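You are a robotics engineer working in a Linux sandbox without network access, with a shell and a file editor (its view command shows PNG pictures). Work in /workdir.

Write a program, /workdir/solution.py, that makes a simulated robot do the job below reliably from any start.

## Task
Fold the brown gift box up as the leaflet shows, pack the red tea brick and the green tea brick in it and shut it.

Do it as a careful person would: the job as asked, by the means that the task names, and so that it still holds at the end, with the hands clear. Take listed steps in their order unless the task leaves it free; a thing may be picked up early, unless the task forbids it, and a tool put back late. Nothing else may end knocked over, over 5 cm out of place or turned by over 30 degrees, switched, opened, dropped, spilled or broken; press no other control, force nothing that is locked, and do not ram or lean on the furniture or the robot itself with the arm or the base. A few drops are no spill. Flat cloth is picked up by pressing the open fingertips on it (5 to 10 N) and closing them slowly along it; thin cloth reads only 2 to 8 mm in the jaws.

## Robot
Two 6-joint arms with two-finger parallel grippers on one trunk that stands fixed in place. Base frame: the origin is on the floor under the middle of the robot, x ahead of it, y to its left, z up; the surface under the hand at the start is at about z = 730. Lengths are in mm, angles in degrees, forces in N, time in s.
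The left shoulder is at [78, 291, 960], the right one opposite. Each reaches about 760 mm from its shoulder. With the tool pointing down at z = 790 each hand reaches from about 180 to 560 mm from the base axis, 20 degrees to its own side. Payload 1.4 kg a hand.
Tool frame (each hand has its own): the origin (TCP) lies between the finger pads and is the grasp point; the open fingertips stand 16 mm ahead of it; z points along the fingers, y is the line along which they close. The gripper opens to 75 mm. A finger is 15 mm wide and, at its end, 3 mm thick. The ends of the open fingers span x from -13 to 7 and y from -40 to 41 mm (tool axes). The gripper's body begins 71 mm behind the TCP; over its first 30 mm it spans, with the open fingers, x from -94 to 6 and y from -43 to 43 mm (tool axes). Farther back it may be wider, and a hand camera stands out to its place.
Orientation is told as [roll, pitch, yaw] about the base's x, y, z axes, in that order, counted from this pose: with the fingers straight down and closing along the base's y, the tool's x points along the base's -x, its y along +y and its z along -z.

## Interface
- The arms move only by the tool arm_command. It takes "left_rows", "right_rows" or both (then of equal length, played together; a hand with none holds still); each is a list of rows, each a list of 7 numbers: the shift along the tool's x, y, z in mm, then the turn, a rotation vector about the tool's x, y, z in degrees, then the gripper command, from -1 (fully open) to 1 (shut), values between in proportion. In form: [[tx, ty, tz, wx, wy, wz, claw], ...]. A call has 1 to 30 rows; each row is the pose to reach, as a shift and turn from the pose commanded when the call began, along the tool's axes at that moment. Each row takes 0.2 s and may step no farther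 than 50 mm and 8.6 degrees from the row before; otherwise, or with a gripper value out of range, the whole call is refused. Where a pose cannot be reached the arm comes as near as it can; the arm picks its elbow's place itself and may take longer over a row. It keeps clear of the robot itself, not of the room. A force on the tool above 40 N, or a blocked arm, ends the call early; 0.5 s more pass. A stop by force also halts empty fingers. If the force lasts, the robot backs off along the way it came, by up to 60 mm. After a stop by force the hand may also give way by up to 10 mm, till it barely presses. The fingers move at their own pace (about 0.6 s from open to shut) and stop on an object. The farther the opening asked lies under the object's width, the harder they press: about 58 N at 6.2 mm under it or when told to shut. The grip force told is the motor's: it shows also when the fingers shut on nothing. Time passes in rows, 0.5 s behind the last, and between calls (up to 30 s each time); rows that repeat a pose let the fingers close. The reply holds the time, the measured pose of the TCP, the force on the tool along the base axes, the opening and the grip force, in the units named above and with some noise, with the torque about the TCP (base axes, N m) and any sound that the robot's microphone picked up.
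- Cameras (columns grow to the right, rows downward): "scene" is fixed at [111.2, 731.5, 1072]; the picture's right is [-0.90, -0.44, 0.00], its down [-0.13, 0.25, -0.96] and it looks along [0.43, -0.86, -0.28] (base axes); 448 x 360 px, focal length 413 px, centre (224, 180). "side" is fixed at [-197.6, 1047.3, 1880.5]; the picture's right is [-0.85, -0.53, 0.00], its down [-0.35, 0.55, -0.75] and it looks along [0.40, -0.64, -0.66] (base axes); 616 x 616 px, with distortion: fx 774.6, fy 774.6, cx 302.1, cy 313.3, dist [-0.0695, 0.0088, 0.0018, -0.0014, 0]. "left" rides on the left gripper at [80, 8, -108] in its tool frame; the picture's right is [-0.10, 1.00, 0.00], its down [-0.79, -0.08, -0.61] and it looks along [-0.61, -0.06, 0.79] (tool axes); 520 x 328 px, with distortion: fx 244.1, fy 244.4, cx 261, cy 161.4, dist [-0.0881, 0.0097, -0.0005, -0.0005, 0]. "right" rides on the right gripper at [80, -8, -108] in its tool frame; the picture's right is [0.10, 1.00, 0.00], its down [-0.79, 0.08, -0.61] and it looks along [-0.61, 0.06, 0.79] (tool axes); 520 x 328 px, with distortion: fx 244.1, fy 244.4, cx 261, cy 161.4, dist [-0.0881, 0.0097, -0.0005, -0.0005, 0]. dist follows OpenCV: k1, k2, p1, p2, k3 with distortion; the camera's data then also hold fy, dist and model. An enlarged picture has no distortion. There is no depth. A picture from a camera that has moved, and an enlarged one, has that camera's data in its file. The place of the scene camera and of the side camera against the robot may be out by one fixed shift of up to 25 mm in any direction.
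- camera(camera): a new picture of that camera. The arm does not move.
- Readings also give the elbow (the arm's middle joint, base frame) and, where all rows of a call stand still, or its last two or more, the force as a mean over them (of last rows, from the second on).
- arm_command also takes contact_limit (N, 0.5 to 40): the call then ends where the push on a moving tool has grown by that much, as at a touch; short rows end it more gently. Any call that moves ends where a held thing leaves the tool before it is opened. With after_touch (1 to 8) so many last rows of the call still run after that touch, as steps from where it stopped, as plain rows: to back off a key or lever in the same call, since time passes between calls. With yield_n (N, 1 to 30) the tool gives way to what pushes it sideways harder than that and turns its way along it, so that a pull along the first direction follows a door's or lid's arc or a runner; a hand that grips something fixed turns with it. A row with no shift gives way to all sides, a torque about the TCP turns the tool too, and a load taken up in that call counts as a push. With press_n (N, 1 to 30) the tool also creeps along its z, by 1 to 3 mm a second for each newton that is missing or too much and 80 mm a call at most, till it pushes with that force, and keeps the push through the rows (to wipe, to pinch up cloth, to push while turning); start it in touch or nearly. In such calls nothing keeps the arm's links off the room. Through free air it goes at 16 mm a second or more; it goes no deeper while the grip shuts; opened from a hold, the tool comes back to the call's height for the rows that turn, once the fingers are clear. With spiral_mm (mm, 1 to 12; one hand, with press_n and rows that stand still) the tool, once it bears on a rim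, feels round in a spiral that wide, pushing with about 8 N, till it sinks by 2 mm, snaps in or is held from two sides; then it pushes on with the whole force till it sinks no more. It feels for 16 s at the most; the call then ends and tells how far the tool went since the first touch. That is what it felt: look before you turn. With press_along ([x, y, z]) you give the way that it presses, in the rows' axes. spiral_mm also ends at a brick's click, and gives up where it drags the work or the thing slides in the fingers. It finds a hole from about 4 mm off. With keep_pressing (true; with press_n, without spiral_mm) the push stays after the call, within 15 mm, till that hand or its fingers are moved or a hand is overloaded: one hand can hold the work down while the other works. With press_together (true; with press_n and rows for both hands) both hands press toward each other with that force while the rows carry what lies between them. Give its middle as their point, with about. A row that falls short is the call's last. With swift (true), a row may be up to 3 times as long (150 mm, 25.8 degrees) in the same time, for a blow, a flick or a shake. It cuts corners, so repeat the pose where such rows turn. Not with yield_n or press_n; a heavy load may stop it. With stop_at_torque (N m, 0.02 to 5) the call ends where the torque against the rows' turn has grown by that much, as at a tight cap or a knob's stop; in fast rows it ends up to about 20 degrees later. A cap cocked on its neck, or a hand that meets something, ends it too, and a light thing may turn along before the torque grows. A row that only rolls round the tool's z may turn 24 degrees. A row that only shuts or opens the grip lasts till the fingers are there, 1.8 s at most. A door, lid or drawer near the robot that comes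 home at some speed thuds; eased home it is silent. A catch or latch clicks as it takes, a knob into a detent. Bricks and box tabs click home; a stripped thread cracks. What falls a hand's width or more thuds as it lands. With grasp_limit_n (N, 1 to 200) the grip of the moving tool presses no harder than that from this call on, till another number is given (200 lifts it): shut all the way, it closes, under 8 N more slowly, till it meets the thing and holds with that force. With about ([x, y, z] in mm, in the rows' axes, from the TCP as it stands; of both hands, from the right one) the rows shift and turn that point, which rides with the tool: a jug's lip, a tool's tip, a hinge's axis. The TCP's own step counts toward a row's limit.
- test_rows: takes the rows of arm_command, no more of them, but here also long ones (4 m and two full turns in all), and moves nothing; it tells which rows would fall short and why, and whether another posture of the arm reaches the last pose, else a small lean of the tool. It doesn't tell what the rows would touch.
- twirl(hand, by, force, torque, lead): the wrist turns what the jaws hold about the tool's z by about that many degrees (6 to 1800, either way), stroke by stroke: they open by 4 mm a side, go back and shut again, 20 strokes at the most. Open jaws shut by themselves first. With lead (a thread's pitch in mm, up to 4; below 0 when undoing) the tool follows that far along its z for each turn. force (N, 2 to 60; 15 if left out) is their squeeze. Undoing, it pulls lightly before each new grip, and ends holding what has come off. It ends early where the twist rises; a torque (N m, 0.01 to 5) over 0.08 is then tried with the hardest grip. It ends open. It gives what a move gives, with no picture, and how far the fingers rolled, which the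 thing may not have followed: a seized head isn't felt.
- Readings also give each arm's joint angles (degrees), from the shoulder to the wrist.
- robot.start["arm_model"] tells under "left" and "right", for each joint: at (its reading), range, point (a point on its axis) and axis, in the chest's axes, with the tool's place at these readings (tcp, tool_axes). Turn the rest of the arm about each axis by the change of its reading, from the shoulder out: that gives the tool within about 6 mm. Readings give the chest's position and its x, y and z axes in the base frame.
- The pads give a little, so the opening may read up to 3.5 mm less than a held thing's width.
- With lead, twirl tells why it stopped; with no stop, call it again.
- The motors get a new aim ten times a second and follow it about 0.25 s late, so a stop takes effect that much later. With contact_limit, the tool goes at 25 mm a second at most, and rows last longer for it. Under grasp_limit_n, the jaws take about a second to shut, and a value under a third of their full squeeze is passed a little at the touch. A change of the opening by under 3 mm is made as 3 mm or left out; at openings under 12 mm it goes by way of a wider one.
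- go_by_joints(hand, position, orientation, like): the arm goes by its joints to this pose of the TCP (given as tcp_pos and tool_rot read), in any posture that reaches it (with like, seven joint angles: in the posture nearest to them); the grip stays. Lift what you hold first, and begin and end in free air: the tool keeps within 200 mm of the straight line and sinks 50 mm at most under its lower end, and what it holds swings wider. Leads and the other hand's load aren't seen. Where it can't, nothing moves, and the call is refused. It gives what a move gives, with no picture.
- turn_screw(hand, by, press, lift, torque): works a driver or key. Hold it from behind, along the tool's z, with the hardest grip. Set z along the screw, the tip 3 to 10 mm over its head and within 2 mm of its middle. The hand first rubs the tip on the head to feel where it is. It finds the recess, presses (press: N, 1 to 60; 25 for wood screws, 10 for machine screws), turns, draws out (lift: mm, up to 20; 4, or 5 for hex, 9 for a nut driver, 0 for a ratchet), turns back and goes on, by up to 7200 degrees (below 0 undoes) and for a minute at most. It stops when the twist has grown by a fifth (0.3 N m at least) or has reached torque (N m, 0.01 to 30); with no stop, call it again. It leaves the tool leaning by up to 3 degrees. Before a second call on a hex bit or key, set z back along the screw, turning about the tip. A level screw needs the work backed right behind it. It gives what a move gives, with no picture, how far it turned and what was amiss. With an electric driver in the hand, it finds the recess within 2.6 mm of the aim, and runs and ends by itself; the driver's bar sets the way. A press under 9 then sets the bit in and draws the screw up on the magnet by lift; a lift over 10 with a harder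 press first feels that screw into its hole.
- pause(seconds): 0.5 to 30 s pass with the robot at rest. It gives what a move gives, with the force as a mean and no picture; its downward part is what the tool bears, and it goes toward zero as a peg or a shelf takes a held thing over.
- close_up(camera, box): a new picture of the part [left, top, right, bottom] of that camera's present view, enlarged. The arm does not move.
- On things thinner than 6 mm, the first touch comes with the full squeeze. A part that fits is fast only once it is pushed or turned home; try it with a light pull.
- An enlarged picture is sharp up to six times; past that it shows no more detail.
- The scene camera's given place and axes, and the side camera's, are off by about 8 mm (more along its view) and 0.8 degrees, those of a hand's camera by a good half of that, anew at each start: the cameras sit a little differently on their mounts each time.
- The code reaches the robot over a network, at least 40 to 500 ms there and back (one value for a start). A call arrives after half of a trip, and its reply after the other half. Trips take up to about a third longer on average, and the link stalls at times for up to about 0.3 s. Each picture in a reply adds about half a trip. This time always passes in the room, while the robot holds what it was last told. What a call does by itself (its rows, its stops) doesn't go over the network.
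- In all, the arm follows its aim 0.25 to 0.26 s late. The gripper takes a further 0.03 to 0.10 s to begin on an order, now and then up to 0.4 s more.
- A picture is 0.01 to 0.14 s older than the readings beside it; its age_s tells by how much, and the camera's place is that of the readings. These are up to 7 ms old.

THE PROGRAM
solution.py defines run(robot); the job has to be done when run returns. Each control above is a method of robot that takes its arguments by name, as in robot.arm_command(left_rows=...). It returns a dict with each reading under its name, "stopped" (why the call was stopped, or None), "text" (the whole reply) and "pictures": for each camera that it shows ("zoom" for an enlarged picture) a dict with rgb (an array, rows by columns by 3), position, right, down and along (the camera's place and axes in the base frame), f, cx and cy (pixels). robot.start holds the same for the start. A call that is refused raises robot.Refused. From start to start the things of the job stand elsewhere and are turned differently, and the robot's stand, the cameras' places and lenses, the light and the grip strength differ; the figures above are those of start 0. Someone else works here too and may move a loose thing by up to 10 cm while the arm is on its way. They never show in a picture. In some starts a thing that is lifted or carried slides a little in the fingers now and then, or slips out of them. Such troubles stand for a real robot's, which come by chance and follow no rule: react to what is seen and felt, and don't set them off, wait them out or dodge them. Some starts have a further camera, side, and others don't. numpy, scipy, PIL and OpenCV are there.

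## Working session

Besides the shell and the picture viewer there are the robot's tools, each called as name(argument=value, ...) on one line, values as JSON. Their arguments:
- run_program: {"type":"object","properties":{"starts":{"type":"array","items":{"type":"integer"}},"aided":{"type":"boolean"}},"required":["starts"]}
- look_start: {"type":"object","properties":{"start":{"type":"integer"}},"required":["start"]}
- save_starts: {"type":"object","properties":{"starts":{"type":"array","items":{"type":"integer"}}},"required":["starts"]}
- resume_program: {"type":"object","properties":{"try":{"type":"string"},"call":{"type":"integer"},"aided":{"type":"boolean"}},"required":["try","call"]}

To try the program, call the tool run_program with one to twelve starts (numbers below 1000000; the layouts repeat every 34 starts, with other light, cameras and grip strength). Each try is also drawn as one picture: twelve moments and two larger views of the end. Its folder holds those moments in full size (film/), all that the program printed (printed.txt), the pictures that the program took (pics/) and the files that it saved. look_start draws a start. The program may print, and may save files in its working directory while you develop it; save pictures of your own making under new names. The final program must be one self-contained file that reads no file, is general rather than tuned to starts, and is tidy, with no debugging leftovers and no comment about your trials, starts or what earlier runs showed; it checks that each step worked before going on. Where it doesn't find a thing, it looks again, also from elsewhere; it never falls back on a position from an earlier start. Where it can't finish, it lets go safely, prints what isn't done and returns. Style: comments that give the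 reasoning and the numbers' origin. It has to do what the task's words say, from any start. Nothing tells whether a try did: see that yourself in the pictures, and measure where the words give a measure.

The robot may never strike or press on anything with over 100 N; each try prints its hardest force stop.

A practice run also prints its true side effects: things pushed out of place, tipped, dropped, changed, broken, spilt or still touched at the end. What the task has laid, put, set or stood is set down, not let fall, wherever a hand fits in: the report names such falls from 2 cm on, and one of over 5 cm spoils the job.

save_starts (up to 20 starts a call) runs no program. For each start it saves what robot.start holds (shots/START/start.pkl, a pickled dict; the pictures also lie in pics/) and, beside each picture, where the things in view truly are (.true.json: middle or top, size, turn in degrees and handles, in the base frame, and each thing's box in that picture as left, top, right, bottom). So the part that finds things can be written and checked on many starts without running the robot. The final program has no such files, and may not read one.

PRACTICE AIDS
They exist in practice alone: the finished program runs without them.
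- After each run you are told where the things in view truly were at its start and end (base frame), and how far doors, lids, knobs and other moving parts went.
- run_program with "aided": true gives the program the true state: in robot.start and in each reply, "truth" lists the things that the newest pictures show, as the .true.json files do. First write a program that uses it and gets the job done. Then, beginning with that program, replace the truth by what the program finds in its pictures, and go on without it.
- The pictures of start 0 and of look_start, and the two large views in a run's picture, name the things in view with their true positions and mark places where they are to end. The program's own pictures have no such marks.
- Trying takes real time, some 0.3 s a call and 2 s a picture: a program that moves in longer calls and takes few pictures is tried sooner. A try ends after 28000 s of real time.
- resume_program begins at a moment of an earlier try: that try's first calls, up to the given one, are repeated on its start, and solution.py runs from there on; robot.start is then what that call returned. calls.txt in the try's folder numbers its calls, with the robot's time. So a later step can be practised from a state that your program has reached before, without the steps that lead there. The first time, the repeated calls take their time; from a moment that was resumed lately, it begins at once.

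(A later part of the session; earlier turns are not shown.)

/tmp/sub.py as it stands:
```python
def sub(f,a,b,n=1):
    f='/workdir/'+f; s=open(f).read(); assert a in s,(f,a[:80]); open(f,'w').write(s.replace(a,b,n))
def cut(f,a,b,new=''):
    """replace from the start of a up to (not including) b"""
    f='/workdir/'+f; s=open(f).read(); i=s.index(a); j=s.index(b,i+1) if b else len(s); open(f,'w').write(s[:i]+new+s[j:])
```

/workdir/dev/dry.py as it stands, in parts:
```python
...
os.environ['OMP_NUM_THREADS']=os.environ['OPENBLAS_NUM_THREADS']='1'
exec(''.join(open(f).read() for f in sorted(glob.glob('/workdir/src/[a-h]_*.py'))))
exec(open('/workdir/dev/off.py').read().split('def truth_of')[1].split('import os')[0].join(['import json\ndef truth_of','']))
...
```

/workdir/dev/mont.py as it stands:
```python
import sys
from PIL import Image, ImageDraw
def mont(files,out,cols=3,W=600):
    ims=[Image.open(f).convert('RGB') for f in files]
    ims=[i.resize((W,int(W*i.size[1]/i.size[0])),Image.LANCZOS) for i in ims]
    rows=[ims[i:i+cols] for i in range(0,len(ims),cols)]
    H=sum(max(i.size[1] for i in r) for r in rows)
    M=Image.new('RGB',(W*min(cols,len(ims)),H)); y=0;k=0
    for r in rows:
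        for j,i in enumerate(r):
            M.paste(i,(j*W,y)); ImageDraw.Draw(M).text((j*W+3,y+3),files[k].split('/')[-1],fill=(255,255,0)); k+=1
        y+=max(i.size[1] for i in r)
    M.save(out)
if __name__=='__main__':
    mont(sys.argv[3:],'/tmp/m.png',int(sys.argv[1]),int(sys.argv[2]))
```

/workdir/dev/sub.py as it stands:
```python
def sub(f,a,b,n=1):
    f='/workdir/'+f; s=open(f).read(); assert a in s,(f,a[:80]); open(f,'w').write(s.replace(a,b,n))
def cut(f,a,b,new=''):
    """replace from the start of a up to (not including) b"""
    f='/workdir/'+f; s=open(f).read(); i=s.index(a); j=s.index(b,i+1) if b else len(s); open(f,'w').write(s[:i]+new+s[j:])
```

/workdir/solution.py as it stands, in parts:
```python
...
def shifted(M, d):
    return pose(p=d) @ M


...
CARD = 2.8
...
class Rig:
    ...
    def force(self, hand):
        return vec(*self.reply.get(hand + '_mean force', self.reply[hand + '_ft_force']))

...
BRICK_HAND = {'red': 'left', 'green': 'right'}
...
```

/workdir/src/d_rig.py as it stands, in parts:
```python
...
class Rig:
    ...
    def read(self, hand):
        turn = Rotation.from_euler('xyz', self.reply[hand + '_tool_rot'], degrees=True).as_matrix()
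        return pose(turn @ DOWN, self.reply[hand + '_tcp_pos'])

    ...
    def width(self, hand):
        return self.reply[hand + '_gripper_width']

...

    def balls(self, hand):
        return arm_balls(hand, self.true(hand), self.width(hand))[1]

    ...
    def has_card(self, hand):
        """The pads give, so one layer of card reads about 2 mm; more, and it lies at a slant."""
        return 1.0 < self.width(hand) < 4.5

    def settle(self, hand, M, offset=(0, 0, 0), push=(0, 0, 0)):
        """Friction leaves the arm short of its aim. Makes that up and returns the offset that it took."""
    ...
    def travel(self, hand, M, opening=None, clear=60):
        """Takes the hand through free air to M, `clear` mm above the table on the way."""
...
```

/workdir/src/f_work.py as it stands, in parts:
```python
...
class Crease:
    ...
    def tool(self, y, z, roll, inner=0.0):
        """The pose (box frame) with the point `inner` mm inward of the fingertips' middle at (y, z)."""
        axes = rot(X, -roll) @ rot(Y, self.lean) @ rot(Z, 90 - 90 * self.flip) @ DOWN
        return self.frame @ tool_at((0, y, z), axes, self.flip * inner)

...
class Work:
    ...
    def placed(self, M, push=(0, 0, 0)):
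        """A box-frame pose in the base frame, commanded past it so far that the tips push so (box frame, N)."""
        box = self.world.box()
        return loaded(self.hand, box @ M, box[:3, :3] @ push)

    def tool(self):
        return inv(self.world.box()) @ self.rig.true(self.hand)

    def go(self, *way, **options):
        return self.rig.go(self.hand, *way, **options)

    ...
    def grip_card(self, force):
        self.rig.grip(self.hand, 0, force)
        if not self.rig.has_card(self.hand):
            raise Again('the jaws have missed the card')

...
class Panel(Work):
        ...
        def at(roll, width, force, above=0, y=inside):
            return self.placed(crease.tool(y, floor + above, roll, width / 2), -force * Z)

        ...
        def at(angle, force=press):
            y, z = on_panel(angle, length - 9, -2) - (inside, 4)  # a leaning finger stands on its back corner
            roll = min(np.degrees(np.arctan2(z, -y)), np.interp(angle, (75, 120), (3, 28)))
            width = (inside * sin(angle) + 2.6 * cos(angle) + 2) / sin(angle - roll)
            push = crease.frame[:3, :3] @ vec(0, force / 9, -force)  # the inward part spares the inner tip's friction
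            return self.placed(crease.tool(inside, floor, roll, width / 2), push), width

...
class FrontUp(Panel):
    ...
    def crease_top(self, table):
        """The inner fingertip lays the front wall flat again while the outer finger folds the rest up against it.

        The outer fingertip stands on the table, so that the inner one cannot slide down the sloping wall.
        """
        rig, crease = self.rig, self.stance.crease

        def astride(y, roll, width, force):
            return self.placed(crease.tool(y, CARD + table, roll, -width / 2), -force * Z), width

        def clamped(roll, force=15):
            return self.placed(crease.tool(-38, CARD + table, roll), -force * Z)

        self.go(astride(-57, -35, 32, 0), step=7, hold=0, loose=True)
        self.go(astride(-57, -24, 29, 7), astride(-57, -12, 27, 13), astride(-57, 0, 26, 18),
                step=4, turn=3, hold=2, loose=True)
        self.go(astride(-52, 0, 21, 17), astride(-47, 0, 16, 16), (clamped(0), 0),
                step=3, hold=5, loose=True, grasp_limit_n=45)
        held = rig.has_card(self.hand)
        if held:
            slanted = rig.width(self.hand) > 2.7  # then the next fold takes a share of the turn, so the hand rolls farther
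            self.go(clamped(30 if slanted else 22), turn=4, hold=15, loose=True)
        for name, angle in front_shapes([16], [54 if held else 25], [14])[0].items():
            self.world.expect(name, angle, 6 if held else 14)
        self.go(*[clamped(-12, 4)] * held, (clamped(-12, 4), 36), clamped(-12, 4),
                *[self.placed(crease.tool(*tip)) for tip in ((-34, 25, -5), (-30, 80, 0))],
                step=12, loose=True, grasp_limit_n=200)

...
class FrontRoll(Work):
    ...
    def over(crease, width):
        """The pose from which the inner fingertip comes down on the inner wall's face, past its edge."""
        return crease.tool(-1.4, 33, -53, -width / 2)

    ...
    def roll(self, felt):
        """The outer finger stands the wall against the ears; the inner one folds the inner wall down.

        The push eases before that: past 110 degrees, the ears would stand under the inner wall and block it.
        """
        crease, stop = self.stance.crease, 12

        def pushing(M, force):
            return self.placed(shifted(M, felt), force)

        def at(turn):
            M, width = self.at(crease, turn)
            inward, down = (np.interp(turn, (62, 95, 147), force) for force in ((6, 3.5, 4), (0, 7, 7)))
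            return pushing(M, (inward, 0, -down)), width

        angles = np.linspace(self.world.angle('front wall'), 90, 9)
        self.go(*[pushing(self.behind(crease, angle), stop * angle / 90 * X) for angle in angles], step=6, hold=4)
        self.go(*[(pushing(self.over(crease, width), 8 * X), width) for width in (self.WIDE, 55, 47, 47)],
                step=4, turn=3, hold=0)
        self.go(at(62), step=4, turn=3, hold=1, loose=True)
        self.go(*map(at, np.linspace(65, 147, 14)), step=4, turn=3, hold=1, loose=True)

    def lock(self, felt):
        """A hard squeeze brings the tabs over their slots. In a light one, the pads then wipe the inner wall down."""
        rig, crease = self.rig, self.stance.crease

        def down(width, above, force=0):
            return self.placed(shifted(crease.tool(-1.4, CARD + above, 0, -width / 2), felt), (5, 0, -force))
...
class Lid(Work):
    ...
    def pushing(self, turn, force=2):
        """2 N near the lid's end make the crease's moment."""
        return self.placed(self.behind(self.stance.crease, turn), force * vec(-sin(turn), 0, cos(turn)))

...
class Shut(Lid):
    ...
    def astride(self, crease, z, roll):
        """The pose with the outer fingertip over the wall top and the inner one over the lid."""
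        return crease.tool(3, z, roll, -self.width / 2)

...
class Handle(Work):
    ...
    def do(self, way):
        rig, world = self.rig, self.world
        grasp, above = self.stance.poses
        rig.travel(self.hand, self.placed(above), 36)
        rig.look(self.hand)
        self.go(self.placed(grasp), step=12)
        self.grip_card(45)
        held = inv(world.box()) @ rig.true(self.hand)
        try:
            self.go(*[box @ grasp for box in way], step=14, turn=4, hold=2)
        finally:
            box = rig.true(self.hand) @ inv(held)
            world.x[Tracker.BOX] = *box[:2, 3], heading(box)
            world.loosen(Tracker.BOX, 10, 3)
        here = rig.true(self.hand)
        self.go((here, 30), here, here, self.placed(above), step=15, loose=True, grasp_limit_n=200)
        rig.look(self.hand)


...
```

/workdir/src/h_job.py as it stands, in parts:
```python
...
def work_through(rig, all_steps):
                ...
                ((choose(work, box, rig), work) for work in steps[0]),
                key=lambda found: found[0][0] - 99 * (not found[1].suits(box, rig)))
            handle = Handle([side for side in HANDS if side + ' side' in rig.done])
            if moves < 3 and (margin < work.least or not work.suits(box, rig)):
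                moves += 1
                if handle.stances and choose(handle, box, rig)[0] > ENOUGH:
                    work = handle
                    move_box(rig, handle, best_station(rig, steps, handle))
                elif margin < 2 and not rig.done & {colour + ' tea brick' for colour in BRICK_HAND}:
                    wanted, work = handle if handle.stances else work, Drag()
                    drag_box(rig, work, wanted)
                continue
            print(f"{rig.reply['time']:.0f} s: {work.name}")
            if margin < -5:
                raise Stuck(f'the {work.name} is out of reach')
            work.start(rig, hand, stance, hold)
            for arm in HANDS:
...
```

View /tmp/m1.png

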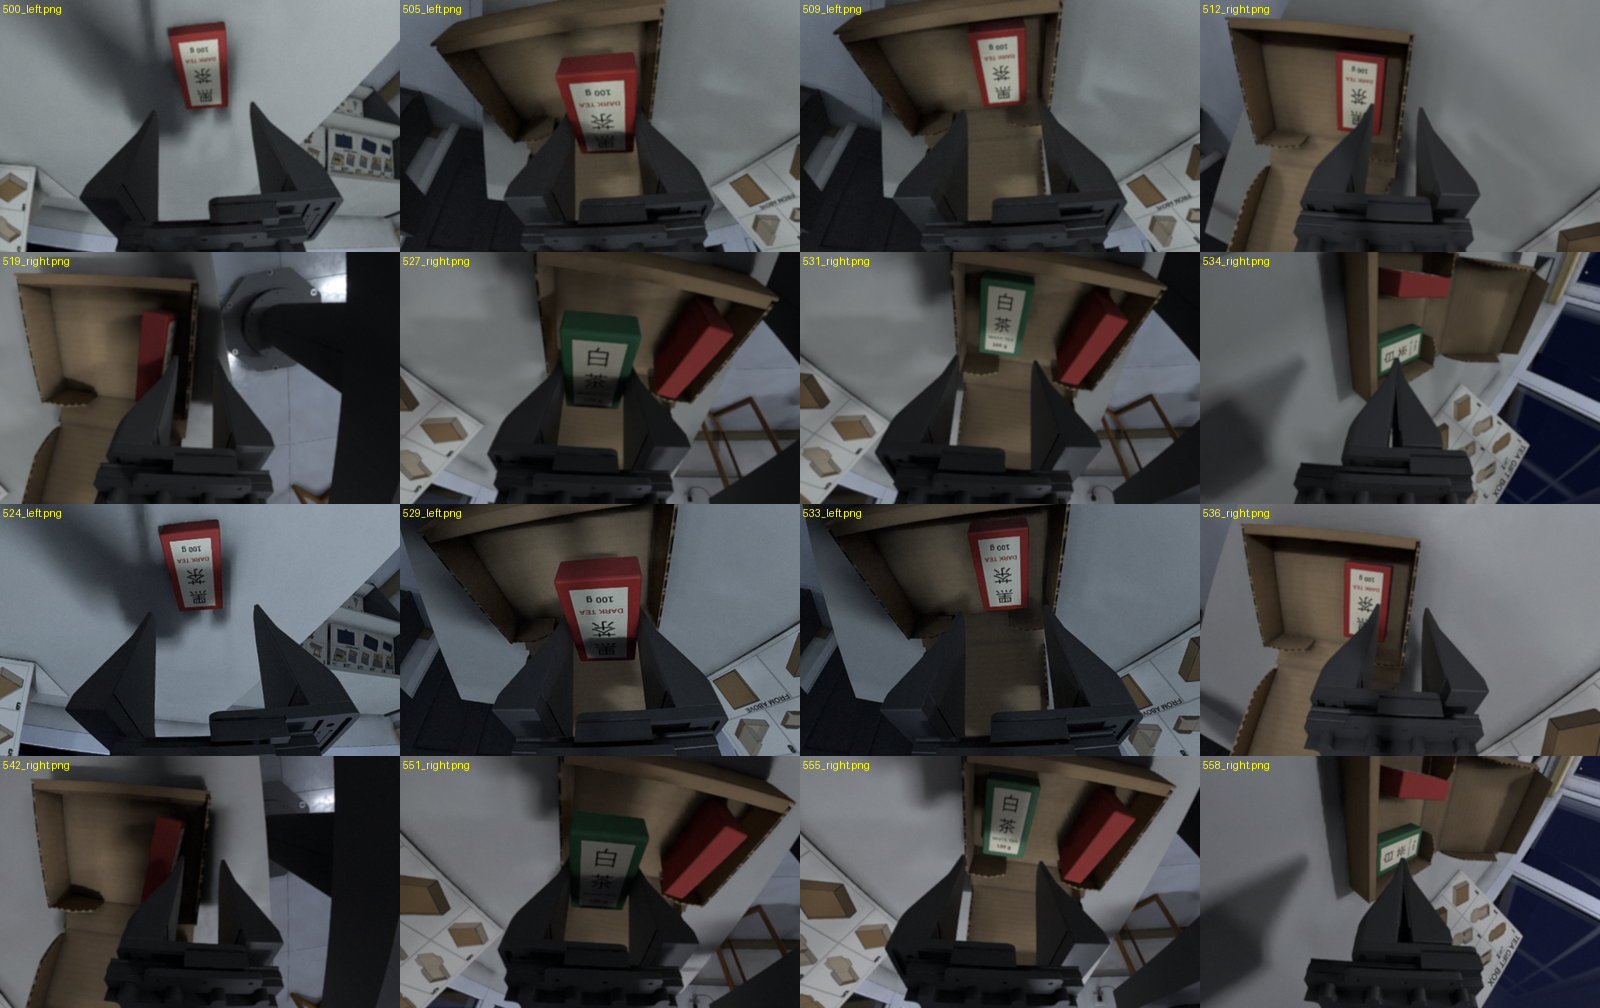

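```bash
cd /workdir; A=runs/058_start1002/pics; B=runs/058_start1009/pics; C=runs/058_start1001/pics; python3 dev/mont.py 3 520 $A/286_right.png $A/298_right.png $A/327_right.png $B/265_left.png $B/275_left.png $B/305_left.png $C/284_right.png $C/295_right.png $C/314_right.png; cp /tmp/m.png /tmp/m2.png
cat > /tmp/e3.py <<'EOF'
exec(open('/workdir/dev/sub.py').read())
import glob
F='src/f_work.py'
sub(F,"""        grasp, above = self.stance.poses
        rig.travel(self.hand, self.placed(above), 36)
""","""        grasp, above = self.stance.poses
        # A packed brick lies 24 mm from the side, and a fingertip that comes down on its edge tips it over.
        wide, let_go = (21, 18) if rig.packed() else (36, 30)
        rig.travel(self.hand, self.placed(above), wide)
""")
sub(F,"""        self.go(self.placed(grasp), step=12)
        self.grip_card(45)
        held = inv""","""        self.go(self.placed(shifted(grasp, 32 * Z)), step=12)
        offset = rig.settle(self.hand, self.placed(shifted(grasp, 32 * Z))) * (1, 1, 0)
        self.go(shifted(self.placed(grasp), offset + 4 * rig.packed() * Z), step=8)
        self.grip_card(45)
        held = inv""")
sub(F,"""            self.go(*[box @ grasp for box in way], step=14, turn=4, hold=2)""","""            self.go(*[shifted(box @ grasp, 4 * rig.packed() * Z) for box in way], step=14, turn=4, hold=2)""")
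sub(F,"self.go((here, 30), here, here, self.placed(above), step=15,","self.go((here, let_go), here, here, shifted(here, 30 * Z), self.placed(above), step=15,")
sub('src/d_rig.py',"    def balls(self, hand):","""    def packed(self):
        return any(name.endswith('tea brick') for name in self.done)

    def balls(self, hand):""")
sub('src/h_job.py',"not rig.done & {colour + ' tea brick' for colour in BRICK_HAND}","not rig.packed()")
sub(F,"return self.placed(crease.tool(-38, CARD + table, roll), -force * Z)","return self.placed(crease.tool(corner, CARD + table, roll), -force * Z)")
cut(F,"        self.go(astride(-52, 0, 21, 17), astride(-47, 0, 16, 16)","        held = rig.has_card(self.hand)","""        self.go(astride(-52, 0, 21, 17), step=3, hold=0, loose=True)
        for corner in (-37, -34, -31):  # the fold lies at y = -39
            self.go(astride(corner - 9, 0, 16, 16), step=3, hold=2, loose=True, grasp_limit_n=200)
            self.go((clamped(0), 0), step=3, hold=5, loose=True, grasp_limit_n=45)
            if rig.width(self.hand) < 2.95:  # wider, the inner fingertip stands on the wall top and the next fold bends
                break
""")
open('/workdir/solution.py','w').write(''.join(open(f).read() for f in sorted(glob.glob('/workdir/src/[a-h]_*.py'))))
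EOF
python3 /tmp/e3.py; python3 -m py_compile solution.py; sed -n '/    def crease_top/,/    def do/p' solution.py
```

```text
    def crease_top(self, table):
        """The inner fingertip lays the front wall flat again while the outer finger folds the rest up against it.

        The outer fingertip stands on the table, so that the inner one cannot slide down the sloping wall.
        """
        rig, crease = self.rig, self.stance.crease

        def astride(y, roll, width, force):
            return self.placed(crease.tool(y, CARD + table, roll, -width / 2), -force * Z), width

        def clamped(roll, force=15):
            return self.placed(crease.tool(corner, CARD + table, roll), -force * Z)

        self.go(astride(-57, -35, 32, 0), step=7, hold=0, loose=True)
        self.go(astride(-57, -24, 29, 7), astride(-57, -12, 27, 13), astride(-57, 0, 26, 18),
                step=4, turn=3, hold=2, loose=True)
        self.go(astride(-52, 0, 21, 17), step=3, hold=0, loose=True)
        for corner in (-37, -34, -31):  # the fold lies at y = -39
            self.go(astride(corner - 9, 0, 16, 16), step=3, hold=2, loose=True, grasp_limit_n=200)
            self.go((clamped(0), 0), step=3, hold=5, loose=True, grasp_limit_n=45)
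            if rig.width(self.hand) < 2.95:  # wider, the inner fingertip stands on the wall top and the next fold bends
                break
        held = rig.has_card(self.hand)
        if held:
            slanted = rig.width(self.hand) > 2.7  # then the next fold takes a share of the turn, so the hand rolls farther
            self.go(clamped(30 if slanted else 22), turn=4, hold=15, loose=True)
        for name, angle in front_shapes([16], [54 if held else 25], [14])[0].items():
            self.world.expect(name, angle, 6 if held else 14)
        self.go(*[clamped(-12, 4)] * held, (clamped(-12, 4), 36), clamped(-12, 4),
                *[self.placed(crease.tool(*tip)) for tip in ((-34, 25, -5), (-30, 80, 0))],
                step=12, loose=True, grasp_limit_n=200)

    def do(self):
```

View /tmp/m2.png

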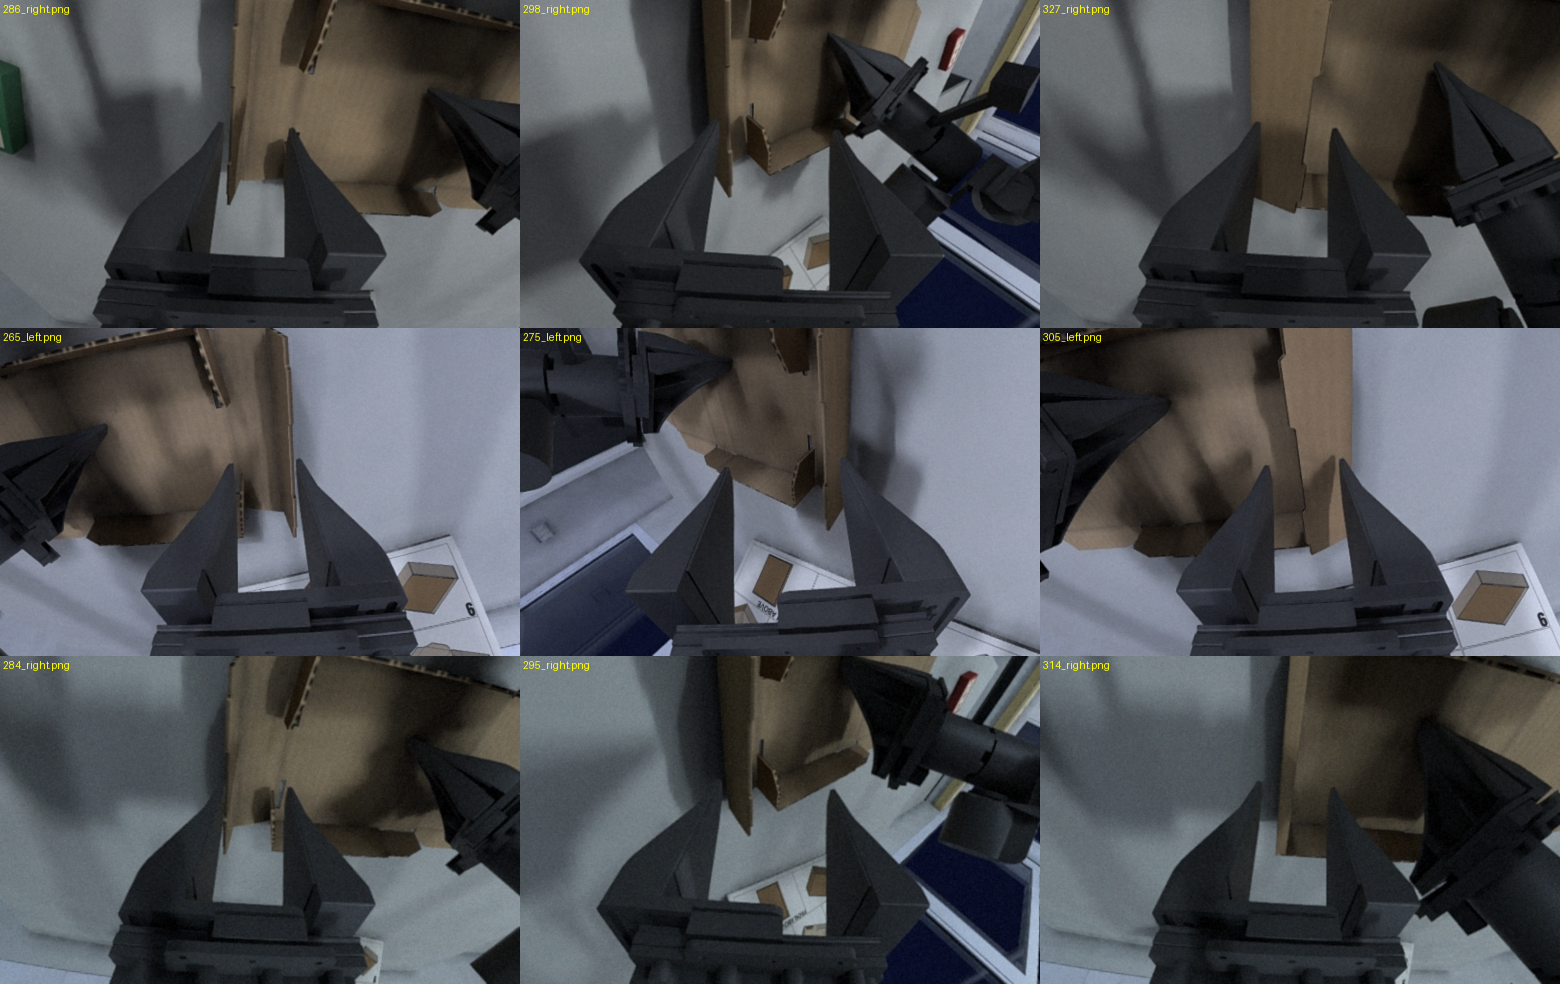

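```bash
cd /workdir; (timeout 40 python3 dev/dry.py 0 > /tmp/d1.txt 2>&1 &) ; for s in 109 111 113 117 119 121 125 127 129 131 133 135; do echo "$s"; grep -B1 -A3 -m$([ $s = 109 -o $s = 111 ] && echo 2 || echo 1) "^stood" runs/057_start$s/log.txt | sed -E 's/ B\[[^]]*\]-?[0-9]+//; s/ c[0-9]+ t[0-9]+//; s/ [lr]:F\[[^]]*\] w0.0 g[0-9]+//' | grep -v "^over\|^--" | cut -c1-120; done; grep -A12 "^turn147" runs/057_start111/log.txt | grep -E "^(turn147|squeezed|eased|wiped|opened|pressed|rolled)" | sed -E 's/ B\[[^]]*\]-?[0-9]+//; s/ c[0-9]+ t[0-9]+//; s/ [lr]:F\[[^]]*\] w0.0 g[0-9]+//' | cut -c1-100 | tail -16; sleep 22; cat /tmp/d1.txt
```

```text
109
touch -4 [0.9 -1.7 0.0] [-0.1 -1.1 -2.9] [-2 2 6]
stood l:F[-5 0 -3] w64.4 g2 LFE=97 WT=44 FW=91 LS=81 RFE=97 RS=80 12 [0.6 27.6] [-0.0 -0.0 -2.9]
ready l:F[-5 2 1] w37.4 g1 LFE=99 RFE=98 [28.3 56.5] [0.9 31.0]
  # 230 ['stopped in row 20 (left hand): the held thing left the tool; the commanded pose is now the measured one']
touch -4 [1.0 0.9 -0.0] [1.5 -0.1 -0.1] [-2 2 6]
stood l:F[-9 0 1] w64.5 g3 LFE=98 WT=44 FW=91 LS=82 RFE=97 RS=81 12 [1.2 31.7] [-0.0 -0.0 -0.1]
ready l:F[-7 1 3] w37.8 g1 LID=-0 [30.2 60.4] [2.6 34.5]
  # 278 ['stopped in row 20 (left hand): the held thing left the tool; the commanded pose is now the measured one']
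111
touch -7 [-0.5 1.8 -0.0] [0.2 0.3 -3.5] [-2 -2 6]
stood r:F[-7 -3 0] w64.1 g2 RFE=98 LS=81 LFE=98 FW=92 WT=50 RS=82 12 [1.4 27.1] [-0.0 -0.0 -3.5]
ready r:F[-4 -0 2] w37.3 g1 RFE=101 LFE=100 [29.2 55.3] [1.7 30.1]
turn147 r:F[-4 -0 16] w29.9 g6 RFE=94 IW=91 LS=84 LFE=94 WT=48 RBE=-6 RS=84 [27.9 16.2] [-2.0 16.0]
touch -4 [0.2 0.6 -0.0] [0.5 -0.7 1.3] [-1 -3 6]
stood r:F[-7 0 -5] w64.6 g3 RFE=91 IW=102 LFE=91 WT=77 12 [-2.3 28.7] [0.0 0.0 1.3]
ready r:F[-8 -1 2] w37.4 g1 [26.1 59.6] [-1.8 34.6]
turn147 r:F[-6 2 4] w29.7 g2 RFE=90 IW=100 LFE=90 WT=78 [23.8 11.9] [-5.9 12.4]
113
touch -1 [-0.2 2.3 -0.0] [-0.2 -0.5 -0.1] [-0 -1 4]
stood r:F[-6 -2 -2] w64.0 g3 RFE=98 RS=81 WT=50 FW=91 LFE=98 LS=82 12 [2.9 29.9] [-0.0 -0.0 -0.1]
ready r:F[-4 1 2] w37.4 g1 [29.5 60.0] [2.3 34.4]
turn147 r:F[-3 1 4] w29.2 g2 RFE=90 RS=90 WT=96 FW=90 IW=51 LFE=90 LS=90 [31.6 9.9] [2.4 9.4]
117
touch -4 [1.0 1.8 -0.0] [0.5 1.1 -0.0] [-3 -3 6]
stood r:F[-9 -2 -1] w64.4 g3 LFE=99 LS=80 WT=50 FW=92 RFE=99 RS=80 12 [0.4 27.4] [-0.0 -0.0 -0.0]
ready r:F[-7 -1 2] w37.9 g1 LFE=105 FW=93 RFE=105 [28.7 58.8] [0.7 33.3]
  # 250 ['stopped in row 20 (right hand): the held thing left the tool; the commanded pose is now the measured one']
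119
touch -4 [1.5 2.3 0.0] [-1.0 -1.6 -0.7] [-0 -2 6]
stood r:F[-10 -1 1] w64.4 g3 RFE=99 RS=81 FW=92 WT=51 LFE=100 LS=82 12 [1.2 27.1] [-0.0 -0.0 -0.7]
ready r:F[-7 -0 4] w37.6 g1 LFE=100 [28.4 58.3] [0.8 32.7]
turn147 r:F[-3 -1 4] w29.2 g4 RFE=93 RS=90 FW=90 WT=94 IW=53 LFE=93 LS=90 [25.9 7.9] [-3.3 8.1]
121
touch -7 [-0.1 -2.9 -0.0] [0.6 0.5 -2.9] [0 0 5]
stood l:F[-6 2 -0] w64.0 g2 RS=81 RFE=98 FW=91 WT=50 LS=81 LFE=98 12 [2.0 26.9] [-0.0 -0.0 -2.9]
ready l:F[-7 2 3] w37.4 g1 RFE=99 LFE=99 [28.8 56.6] [1.4 31.1]
turn147 l:F[-2 1 4] w28.8 g3 RS=90 RFE=90 FW=88 WT=97 IW=53 LS=90 LFE=90 [30.9 5.2] [2.2 4.9]
125
touch -4 [-0.1 -0.4 -0.0] [-0.9 -0.3 -0.6] [-1 1 4]
stood l:F[-7 2 -1] w64.4 g3 LFE=98 LS=82 FW=91 WT=49 RFE=99 RS=80 12 [0.7 29.5] [-0.0 -0.0 -0.6]
ready l:F[-6 3 3] w37.7 g1 LFE=104 RFE=101 [28.5 58.1] [0.8 32.5]
turn147 l:F[-3 2 17] w30.0 g5 LFE=94 LS=83 WT=46 IW=92 RFE=94 RS=83 [31.4 19.4] [1.4 18.9]
127
touch -7 [0.9 0.7 -0.0] [-0.0 -0.4 -2.5] [0 0 3]
stood l:F[-5 -2 -3] w64.0 g3 RS=80 RFE=98 LFE=97 FW=91 WT=50 LS=81 12 [2.3 27.7] [-0.0 -0.0 -2.5]
ready l:F[-5 2 2] w37.2 g1 RFE=104 LFE=104 WT=51 [29.7 56.6] [2.3 31.4]
  # 228 ['stopped in row 20 (left hand): the held thing left the tool; the commanded pose is now the measured one']
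129
touch -7 [-0.6 -3.7 -0.0] [0.2 -0.2 -5.1] [-2 1 3]
stood l:F[-5 1 -0] w64.0 g2 LFE=96 WT=50 FW=90 LS=81 RFE=96 RS=81 12 [1.0 25.5] [-0.0 -0.0 -5.1]
ready l:F[-4 3 2] w37.2 g0 [28.6 55.4] [1.5 30.0]
  # 246 ['stopped in row 20 (left hand): the held thing left the tool; the commanded pose is now the measured one']
131
touch -4 [2.2 -2.0 -0.0] [0.6 0.8 -1.5] [-1 2 6]
stood l:F[-6 2 -2] w64.4 g2 LFE=98 LS=82 FW=91 WT=50 RFE=99 RS=81 12 [1.2 29.9] [-0.0 -0.0 -1.5]
ready l:F[-5 0 0] w37.8 g1 LFE=102 WT=52 RFE=101 [29.1 58.1] [1.3 32.5]
turn147 l:F[-3 -2 4] w28.3 g2 LFE=92 LS=90 FW=90 WT=95 IW=55 RFE=92 RS=90 [30.0 9.7] [1.7 9.3]
133
touch -7 [0.5 -2.0 -0.0] [0.6 0.1 -3.8] [-2 2 4]
stood l:F[-9 3 -0] w64.4 g3 LFE=99 LS=81 FW=92 WT=52 RFE=99 RS=81 12 [0.9 24.9] [-0.0 -0.0 -3.8]
ready l:F[-6 1 2] w38.0 g1 LFE=104 RFE=104 [29.2 54.0] [1.2 28.3]
turn147 l:F[-6 -2 20] w29.7 g7 LFE=93 LS=83 FW=91 WT=46 IW=94 RFE=93 RS=83 [26.4 17.0] [-3.3 17.1]
135
touch -4 [2.0 0.6 -0.0] [-0.4 1.8 0.8] [-2 1 6]
stood l:F[-6 -0 -3] w64.4 g2 LFE=98 RFE=97 RS=81 WT=50 FW=91 LS=80 12 [-0.7 30.4] [0.0 0.0 0.8]
ready l:F[-6 2 2] w38.0 g1 LFE=104 RFE=107 WT=51 [28.8 61.5] [1.0 35.6]
turn147 l:F[-3 -1 3] w29.0 g2 LFE=93 RFE=93 RS=88 IW=61 WT=86 FW=90 LS=88 [32.8 11.1] [3.8 10.6]
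wiped r:F[-5 4 12] w8.5 g45 [2.6 4.6]
eased r:F[-2 -2 -4] w10.4 g6 tilt1 IW=108 BW=1 10.0 [2.9 6.9]
wiped r:F[-4 -1 7] w10.6 g6 [3.0 1.7]
eased r:F[-3 2 -4] w9.5 g4 tilt1 IW=109 WT=71 9.8 [2.4 6.9]
wiped r:F[-4 -2 8] w9.5 g5 IW=104 WT=76 RBE=-16 [2.2 1.4]
turn147 r:F[-6 2 4] w29.7 g2 RFE=90 IW=100 LFE=90 WT=78 [23.8 11.9] [-5.9 12.4]
squeezed r:F[-3 -2 1] w8.6 g42 IW=103 LS=88 WT=78 RS=88 [-1.0 13.2]
eased r:F[-3 -4 0] w8.8 g30 8.4 [-0.6 13.7]
wiped r:F[-4 -0 14] w8.8 g30 IW=101 WT=79 [-1.0 11.0]
eased r:F[-4 -0 0] w9.5 g6 RFE=90 LFE=90 9.2 [-0.7 12.5]
wiped r:F[-6 0 6] w9.5 g6 [-0.5 6.5]
eased r:F[-3 -3 -0] w9.4 g7 9.0 [-0.7 9.5]
wiped r:F[-7 2 6] w9.4 g7 RFE=90 LFE=90 [-0.7 6.5]
eased r:F[-3 -3 0] w9.4 g9 8.2 [-0.6 12.7]
wiped r:F[-5 2 6] w9.4 g9 [-0.6 6.6]
opened r:F[0 -2 -1] w40.3 g0 IW=100 FW=89
```

```bash
cd /workdir; cat /tmp/d1.txt; cat > /tmp/e4.py <<'EOF'
exec(open('/workdir/dev/sub.py').read())
import glob
F='src/f_work.py'
sub(F,"""        def at(turn):
            M, width = self.at(crease, turn)""","""        def at(turn, ease=0):
            M, width = self.at(crease, turn)""")
sub(F,"return pushing(M, (inward, 0, -down)), width","return pushing(M, (inward - ease, 0, -down)), width")
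sub(F,"""        self.go(*map(at, np.linspace(65, 147, 14)), step=4, turn=3, hold=1, loose=True)
""","""        self.go(*map(at, np.linspace(65, 147, 14)), step=4, turn=3, hold=1, loose=True)
        for ease in 2.5, 4.5:  # the fold takes 4 N; with far more it has met the ears, so they are let spring back
            if self.rig.force(self.hand)[2] < 11:
                break
            self.go(at(135), at(125, ease), at(115, ease), step=4, turn=3, hold=3, loose=True)
            self.go(*[at(turn, ease) for turn in np.linspace(120, 147, 6)], step=4, turn=3, hold=1, loose=True)
""")
sub(F,"""            slanted = rig.width(self.hand) > 2.7  # then the next fold takes a share of the turn, so the hand rolls farther
""","""            slanted = rig.width(self.hand) > 2.7  # then the next fold takes a share of the roll
""")
open('/workdir/solution.py','w').write(''.join(open(f).read() for f in sorted(glob.glob('/workdir/src/[a-h]_*.py'))))
EOF
python3 /tmp/e4.py; python3 -m py_compile solution.py; sed -n '/^class Handle/,/^class Drag/p' solution.py | tail -32; (timeout 50 python3 dev/dry.py 0 > /tmp/d1.txt 2>&1 & timeout 50 python3 dev/dry.py 3 > /tmp/d2.txt 2>&1; wait); cat /tmp/d1.txt /tmp/d2.txt; cp solution.py bak/solution_round6.py
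```

```text
0 [387 59 -1] n233 f657 RWTRBLl15 RWTGBLr15 LSl15 >[387 59]-1 RSl8 LFEl13 RFEl11 IWl15 FWl12 Tl12 >[450 160]-75 RBEl12 >[450 160]-135 LBEr12 LFl13 LLWl7 >[470 0]105 RLWr10 BWr12 RTBl13 >[340 -80]-60 GTBr13 Ll13 T1311 c419 cpu25
            counts = (least > ENOUGH).sum(1)
            best = max(range(len(grips)), key=lambda i: (counts[i], least[i, max(counts[i] - 1, 0)]))
            if counts[best] < 2:
                break
            found.append((*grips[best], way[at:at + counts[best]]))
            at += counts[best] - 1
        return len(way) - 1 - at, found

    def do(self, way):
        rig, world = self.rig, self.world
        grasp, above = self.stance.poses
        # A packed brick lies 24 mm from the side, and a fingertip that comes down on its edge tips it over.
        wide, let_go = (21, 18) if rig.packed() else (36, 30)
        rig.travel(self.hand, self.placed(above), wide)
        rig.look(self.hand)
        self.go(self.placed(shifted(grasp, 32 * Z)), step=12)
        offset = rig.settle(self.hand, self.placed(shifted(grasp, 32 * Z))) * (1, 1, 0)
        self.go(shifted(self.placed(grasp), offset + 4 * rig.packed() * Z), step=8)
        self.grip_card(45)
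        held = inv(world.box()) @ rig.true(self.hand)
        try:
            self.go(*[shifted(box @ grasp, 4 * rig.packed() * Z) for box in way], step=14, turn=4, hold=2)
        finally:
            box = rig.true(self.hand) @ inv(held)
            world.x[Tracker.BOX] = *box[:2, 3], heading(box)
            world.loosen(Tracker.BOX, 10, 3)
        here = rig.true(self.hand)
        self.go((here, let_go), here, here, shifted(here, 30 * Z), self.placed(above), step=15, loose=True, grasp_limit_n=200)
        rig.look(self.hand)


class Drag(Work):
0 [387 59 -1] n233 f657 RWTRBLl15 RWTGBLr15 LSl15 >[387 59]-1 RSl8 LFEl13 RFEl11 IWl15 FWl12 Tl12 >[450 160]-75 RBEl12 >[450 160]-135 LBEr12 LFl13 LLWl7 >[470 0]105 RLWr10 BWr12 RTBl13 >[340 -80]-60 GTBr13 Ll13 T1323 c423 cpu28
3 [438 7 0] n285 f707 RWTRBLl15 RWTGBLr15 LSl10 RSr10 >[438 7]0 LFEr15 RFEr13 IWr15 FWr12 Tr12 LBEr11 >[380 0]105 >[477 5]-112 RBEl12 LFr13 RLWr7 >[470 0]-105 LLWl10 BWl12 GTBr13 >[340 80]60 RTBl13 Lr13 T1322 c425 cpu27
```

```bash
cd /workdir; python3 - <<'EOF'
exec(open('/workdir/dev/sub.py').read())
import glob,ast
b=ast.dump(ast.parse(open('solution.py').read()))
sub('src/f_work.py',"shifted(here, 30 * Z), self.placed(above), step=15,","shifted(here, 30 * Z), self.placed(above),\n                step=15,")
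s=''.join(open(f).read() for f in sorted(glob.glob('/workdir/src/[a-h]_*.py')))
assert ast.dump(ast.parse(s))==b
open('solution.py','w').write(s)
EOF
cp solution.py bak/solution_round6.py; grep -n -i "trial\|earlier run\|start [0-9]\|debug\|todo\|print(" solution.py
```

```text
2201:            print(f"{rig.reply['time']:.0f} s: {work.name}")
2211:            print(f"{rig.reply['time']:.0f} s: {work.name} is tried again: {trouble}")
2238:        print(f'Stopped: {trouble}. Not done:', ', '.join(work.name for step in still_to_do(rig, steps) for work in step))
```

run_program(starts=[1011,1012,1013,1014,1015,1016,1017,1018,1019,1020], aided=false)

```text
start 1011: the program ran to its end; ended at 1490 s after 635 calls; force stops 1, the hardest at 40 N; side effects: none; picture: runs/059_start1011/film.png
truly, at the start (base frame, mm): brown gift box middle [396.0, 117.0, 731.0], turned -103.0 degrees; red tea brick middle [474.0, 287.0, 741.0], turned -127.0 degrees; brown gift box inside top [398.0, 116.0, 733.0], turned -103.0 degrees; green tea brick middle [390.0, -181.0, 741.0], turned -152.0 degrees; brown gift box right side middle [374.0, 18.0, 731.0], turned to 0.0 degrees (shut 90.0, open 0.0); brown gift box right front ear middle [288.0, 38.0, 731.0], turned to -0.0 degrees (shut 90.0, open 0.0); brown gift box right back ear middle [457.0, -1.0, 731.0], turned to 0.0 degrees (shut 90.0, open 0.0); brown gift box left front ear middle [333.0, 235.0, 731.0], turned to -0.0 degrees (shut 90.0, open 0.0); brown gift box front wall middle [312.0, 136.0, 731.0], turned to -0.0 degrees (shut 90.0, open 0.0); brown gift box wall top middle [290.0, 141.0, 731.0], turned to -0.0 degrees (shut 90.0, open 0.0); brown gift box left side middle [419.0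, 215.0, 731.0], turned to 0.0 degrees (shut 90.0, open 0.0); brown gift box inner wall middle [268.0, 146.0, 731.0], turned to 0.0 degrees (shut 90.0, open 0.0); brown gift box right lid wing middle [541.0, -10.0, 731.0], turned to 0.0 degrees (shut 90.0, open 0.0); brown gift box back wall middle [480.0, 98.0, 731.0], turned to -0.0 degrees (shut 90.0, open 0.0); brown gift box left back ear middle [502.0, 196.0, 731.0], turned to 0.0 degrees (shut 90.0, open 0.0); brown gift box lid middle [559.0, 80.0, 731.0], turned to 0.0 degrees (shut 90.0, open 0.0)
truly, at the end (base frame, mm): brown gift box middle [355.0, 36.0, 731.0], turned -14.0 degrees; red tea brick middle [324.0, 45.0, 744.0], turned -15.0 degrees; brown gift box inside top [355.0, 37.0, 733.0], turned -14.0 degrees; green tea brick middle [385.0, 30.0, 744.0], turned -13.0 degrees; brown gift box left back ear middle [313.0, 112.0, 751.0], turned to 89.2 degrees (shut 90.0, open 0.0); brown gift box back wall middle [372.0, 101.0, 751.0], turned to 86.8 degrees (shut 90.0, open 0.0); brown gift box left lid wing middle [283.0, 59.0, 756.0], turned to 96.1 degrees (shut 90.0, open 0.0); brown gift box left side middle [276.0, 56.0, 751.0], turned to 89.1 degrees (shut 90.0, open 0.0); brown gift box right back ear middle [428.0, 83.0, 751.0], turned to 89.2 degrees (shut 90.0, open 0.0); brown gift box lid middle [357.0, 43.0, 770.0], turned to 93.6 degrees (shut 90.0, open 0.0); brown gift box wall top middle [339.0, -26.0, 771.0], turned to 80.4 degrees (shut 90.0, open 0.0); brown gift box right front ear middle [395.0, -40.0, 751.0], turned to 89.5 degrees (shut 90.0, open 0.0); brown gift box front wall middle [339.0, -29.0, 751.0], turned to 89.3 degrees (shut 90.0, open 0.0); brown gift box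 inner wall middle [340.0, -22.0, 752.0], turned to 98.4 degrees (shut 90.0, open 0.0); brown gift box right lid wing middle [431.0, 21.0, 756.0], turned to 90.7 degrees (shut 90.0, open 0.0); brown gift box lid flap middle [341.0, -18.0, 754.0], turned to 85.7 degrees (shut 90.0, open 0.0)
truly, parts that move: brown gift box right side turns from 90 (shut) to 0 (open) degrees: 0 at the start, 0 to 140.5 on the way, 89.1 at the end; brown gift box right front ear turns from 90 (shut) to 0 (open) degrees: -0 at the start, -13.1 to 139.3 on the way, 89.5 at the end; brown gift box right back ear turns from 90 (shut) to 0 (open) degrees: 0 at the start, -13.1 to 146.3 on the way, 89.2 at the end; brown gift box left front ear turns from 90 (shut) to 0 (open) degrees: -0 at the start, -12.9 to 138.8 on the way, 89.5 at the end; brown gift box front wall turns from 90 (shut) to 0 (open) degrees: -0 at the start, -0.4 to 91.6 on the way, 89.3 at the end; brown gift box wall top turns from 90 (shut) to 0 (open) degrees: -0 at the start, -0 to 98.7 on the way, 80.4 at the end; brown gift box left side turns from 90 (shut) to 0 (open) degrees: 0 at the start, 0 to 140.4 on the way, 89.1 at the end; brown gift box inner wall turns from 90 (shut) to 0 (open) degrees: 0 at the start, 0 to 111 on the way, 98.4 at the end
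4 s: room where the red brick lay
32 s: room where the green brick lay
55 s: left side
151 s: left side is tried again: stopped in row 24 (left hand): the force on the tool passed its limit at 40 N (the readings are from after the stop); the commanded pose is now the measured one
164 s: left side
214 s: right side
365 s: right front ear
405 s: left front ear
447 s: inner wall
496 s: front wall
554 s: tabs
649 s: right back ear
767 s: left back ear
813 s: lid flap
898 s: left lid wing
1077 s: right lid wing
1265 s: back wall
1318 s: red tea brick
1374 s: green tea brick
1401 s: lid

start 1012: the program ran to its end; ended at 1482 s after 546 calls; force stops 0; side effects: none; picture: runs/059_start1012/film.png
truly, at the start (base frame, mm): brown gift box middle [340.0, -69.0, 731.0], turned -95.0 degrees; red tea brick middle [376.0, 121.0, 741.0], turned -142.0 degrees; brown gift box inside top [341.0, -70.0, 733.0], turned -95.0 degrees; green tea brick middle [397.0, -292.0, 741.0], turned 48.0 degrees; brown gift box left side middle [349.0, 31.0, 731.0], turned to 0.0 degrees (shut 90.0, open 0.0); brown gift box left front ear middle [262.0, 39.0, 731.0], turned to -0.0 degrees (shut 90.0, open 0.0); brown gift box left back ear middle [434.0, 23.0, 731.0], turned to 0.0 degrees (shut 90.0, open 0.0); brown gift box front wall middle [254.0, -62.0, 731.0], turned to -0.0 degrees (shut 90.0, open 0.0); brown gift box wall top middle [231.0, -59.0, 731.0], turned to -0.0 degrees (shut 90.0, open 0.0); brown gift box inner wall middle [208.0, -57.0, 731.0], turned to 0.0 degrees (shut 90.0, open 0.0); brown gift box right side middle [330.0, -170.0, 731.0], turned to 0.0 degrees (shut 90.0, open 0.0); brown gift box back wall middle [425.0, -77.0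, 731.0], turned to -0.0 degrees (shut 90.0, open 0.0); brown gift box right front ear middle [243.0, -162.0, 731.0], turned to -0.0 degrees (shut 90.0, open 0.0); brown gift box left lid wing middle [517.0, 6.0, 731.0], turned to 0.0 degrees (shut 90.0, open 0.0); brown gift box right back ear middle [416.0, -178.0, 731.0], turned to 0.0 degrees (shut 90.0, open 0.0); brown gift box lid middle [506.0, -85.0, 731.0], turned to 0.0 degrees (shut 90.0, open 0.0)
truly, at the end (base frame, mm): brown gift box middle [354.0, 70.0, 731.0], turned -16.0 degrees; red tea brick middle [323.0, 83.0, 744.0], turned -16.0 degrees; brown gift box inside top [355.0, 72.0, 733.0], turned -16.0 degrees; green tea brick middle [385.0, 65.0, 744.0], turned 164.0 degrees; brown gift box left back ear middle [315.0, 147.0, 751.0], turned to 90.3 degrees (shut 90.0, open 0.0); brown gift box back wall middle [373.0, 135.0, 751.0], turned to 87.3 degrees (shut 90.0, open 0.0); brown gift box left lid wing middle [284.0, 95.0, 756.0], turned to 98.2 degrees (shut 90.0, open 0.0); brown gift box left side middle [276.0, 93.0, 751.0], turned to 89.0 degrees (shut 90.0, open 0.0); brown gift box right back ear middle [429.0, 114.0, 751.0], turned to 90.3 degrees (shut 90.0, open 0.0); brown gift box lid middle [356.0, 77.0, 770.0], turned to 93.2 degrees (shut 90.0, open 0.0); brown gift box right lid wing middle [428.0, 53.0, 756.0], turned to 97.4 degrees (shut 90.0, open 0.0); brown gift box left front ear middle [281.0, 25.0, 751.0], turned to 89.5 degrees (shut 90.0, open 0.0); brown gift box right side middle [433.0, 47.0, 751.0], turned to 89.0 degrees (shut 90.0, open 0.0); brown gift box lid flap middle [339.0, 17.0, 754.0], turned to 86.2 degrees (shut 90.0, open 0.0); brown gift box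 wall top middle [336.0, 9.0, 771.0], turned to 81.4 degrees (shut 90.0, open 0.0); brown gift box inner wall middle [338.0, 13.0, 752.0], turned to 97.4 degrees (shut 90.0, open 0.0)
truly, parts that move: brown gift box left side turns from 90 (shut) to 0 (open) degrees: 0 at the start, 0 to 141.1 on the way, 89 at the end; brown gift box left front ear turns from 90 (shut) to 0 (open) degrees: -0 at the start, -14.4 to 139.3 on the way, 89.5 at the end; brown gift box left back ear turns from 90 (shut) to 0 (open) degrees: 0 at the start, -14.4 to 145.3 on the way, 90.3 at the end; brown gift box front wall turns from 90 (shut) to 0 (open) degrees: -0 at the start, -0.4 to 91.9 on the way, 89.3 at the end; brown gift box wall top turns from 90 (shut) to 0 (open) degrees: -0 at the start, -0 to 102.3 on the way, 81.4 at the end; brown gift box inner wall turns from 90 (shut) to 0 (open) degrees: 0 at the start, 0 to 110.4 on the way, 97.4 at the end; brown gift box right side turns from 90 (shut) to 0 (open) degrees: 0 at the start, 0 to 139.6 on the way, 89 at the end; brown gift box back wall turns from 90 (shut) to 0 (open) degrees: -0 at the start, -4 to 90.7 on the way, 87.3 at the end
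4 s: room where the red brick lay
39 s: room where the green brick lay
62 s: right side
232 s: left side
365 s: right front ear
411 s: left front ear
460 s: inner wall
516 s: front wall
582 s: tabs
658 s: right back ear
769 s: left back ear
820 s: lid flap
911 s: left lid wing
1103 s: right lid wing
1230 s: back wall
1286 s: red tea brick
1346 s: green tea brick
1378 s: lid

start 1013: the program ran to its end; ended at 1376 s after 602 calls; force stops 0; side effects: none; picture: runs/059_start1013/film.png
truly, at the start (base frame, mm): brown gift box middle [445.0, -12.0, 731.0], turned -115.0 degrees; red tea brick middle [524.0, 198.0, 741.0], turned -80.0 degrees; brown gift box inside top [446.0, -13.0, 733.0], turned -115.0 degrees; green tea brick middle [517.0, -232.0, 741.0], turned -178.0 degrees
truly, at the end (base frame, mm): brown gift box middle [362.0, 46.0, 731.0], turned -15.0 degrees; red tea brick middle [333.0, 52.0, 744.0], turned -16.0 degrees; brown gift box inside top [363.0, 47.0, 733.0], turned -15.0 degrees; green tea brick middle [393.0, 39.0, 744.0], turned -14.0 degrees; brown gift box left back ear middle [321.0, 122.0, 751.0], turned to 89.5 degrees (shut 90.0, open 0.0); brown gift box back wall middle [380.0, 111.0, 751.0], turned to 87.0 degrees (shut 90.0, open 0.0); brown gift box left lid wing middle [291.0, 70.0, 753.0], turned to 98.3 degrees (shut 90.0, open 0.0); brown gift box left side middle [284.0, 67.0, 751.0], turned to 89.6 degrees (shut 90.0, open 0.0); brown gift box right back ear middle [436.0, 92.0, 751.0], turned to 89.5 degrees (shut 90.0, open 0.0); brown gift box lid middle [364.0, 53.0, 768.0], turned to 95.6 degrees (shut 90.0, open 0.0); brown gift box wall top middle [346.0, -16.0, 771.0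], turned to 84.9 degrees (shut 90.0, open 0.0); brown gift box right front ear middle [402.0, -30.0, 751.0], turned to 89.5 degrees (shut 90.0, open 0.0); brown gift box front wall middle [345.0, -19.0, 751.0], turned to 89.3 degrees (shut 90.0, open 0.0); brown gift box inner wall middle [347.0, -12.0, 752.0], turned to 94.9 degrees (shut 90.0, open 0.0); brown gift box right lid wing middle [436.0, 31.0, 753.0], turned to 98.2 degrees (shut 90.0, open 0.0)
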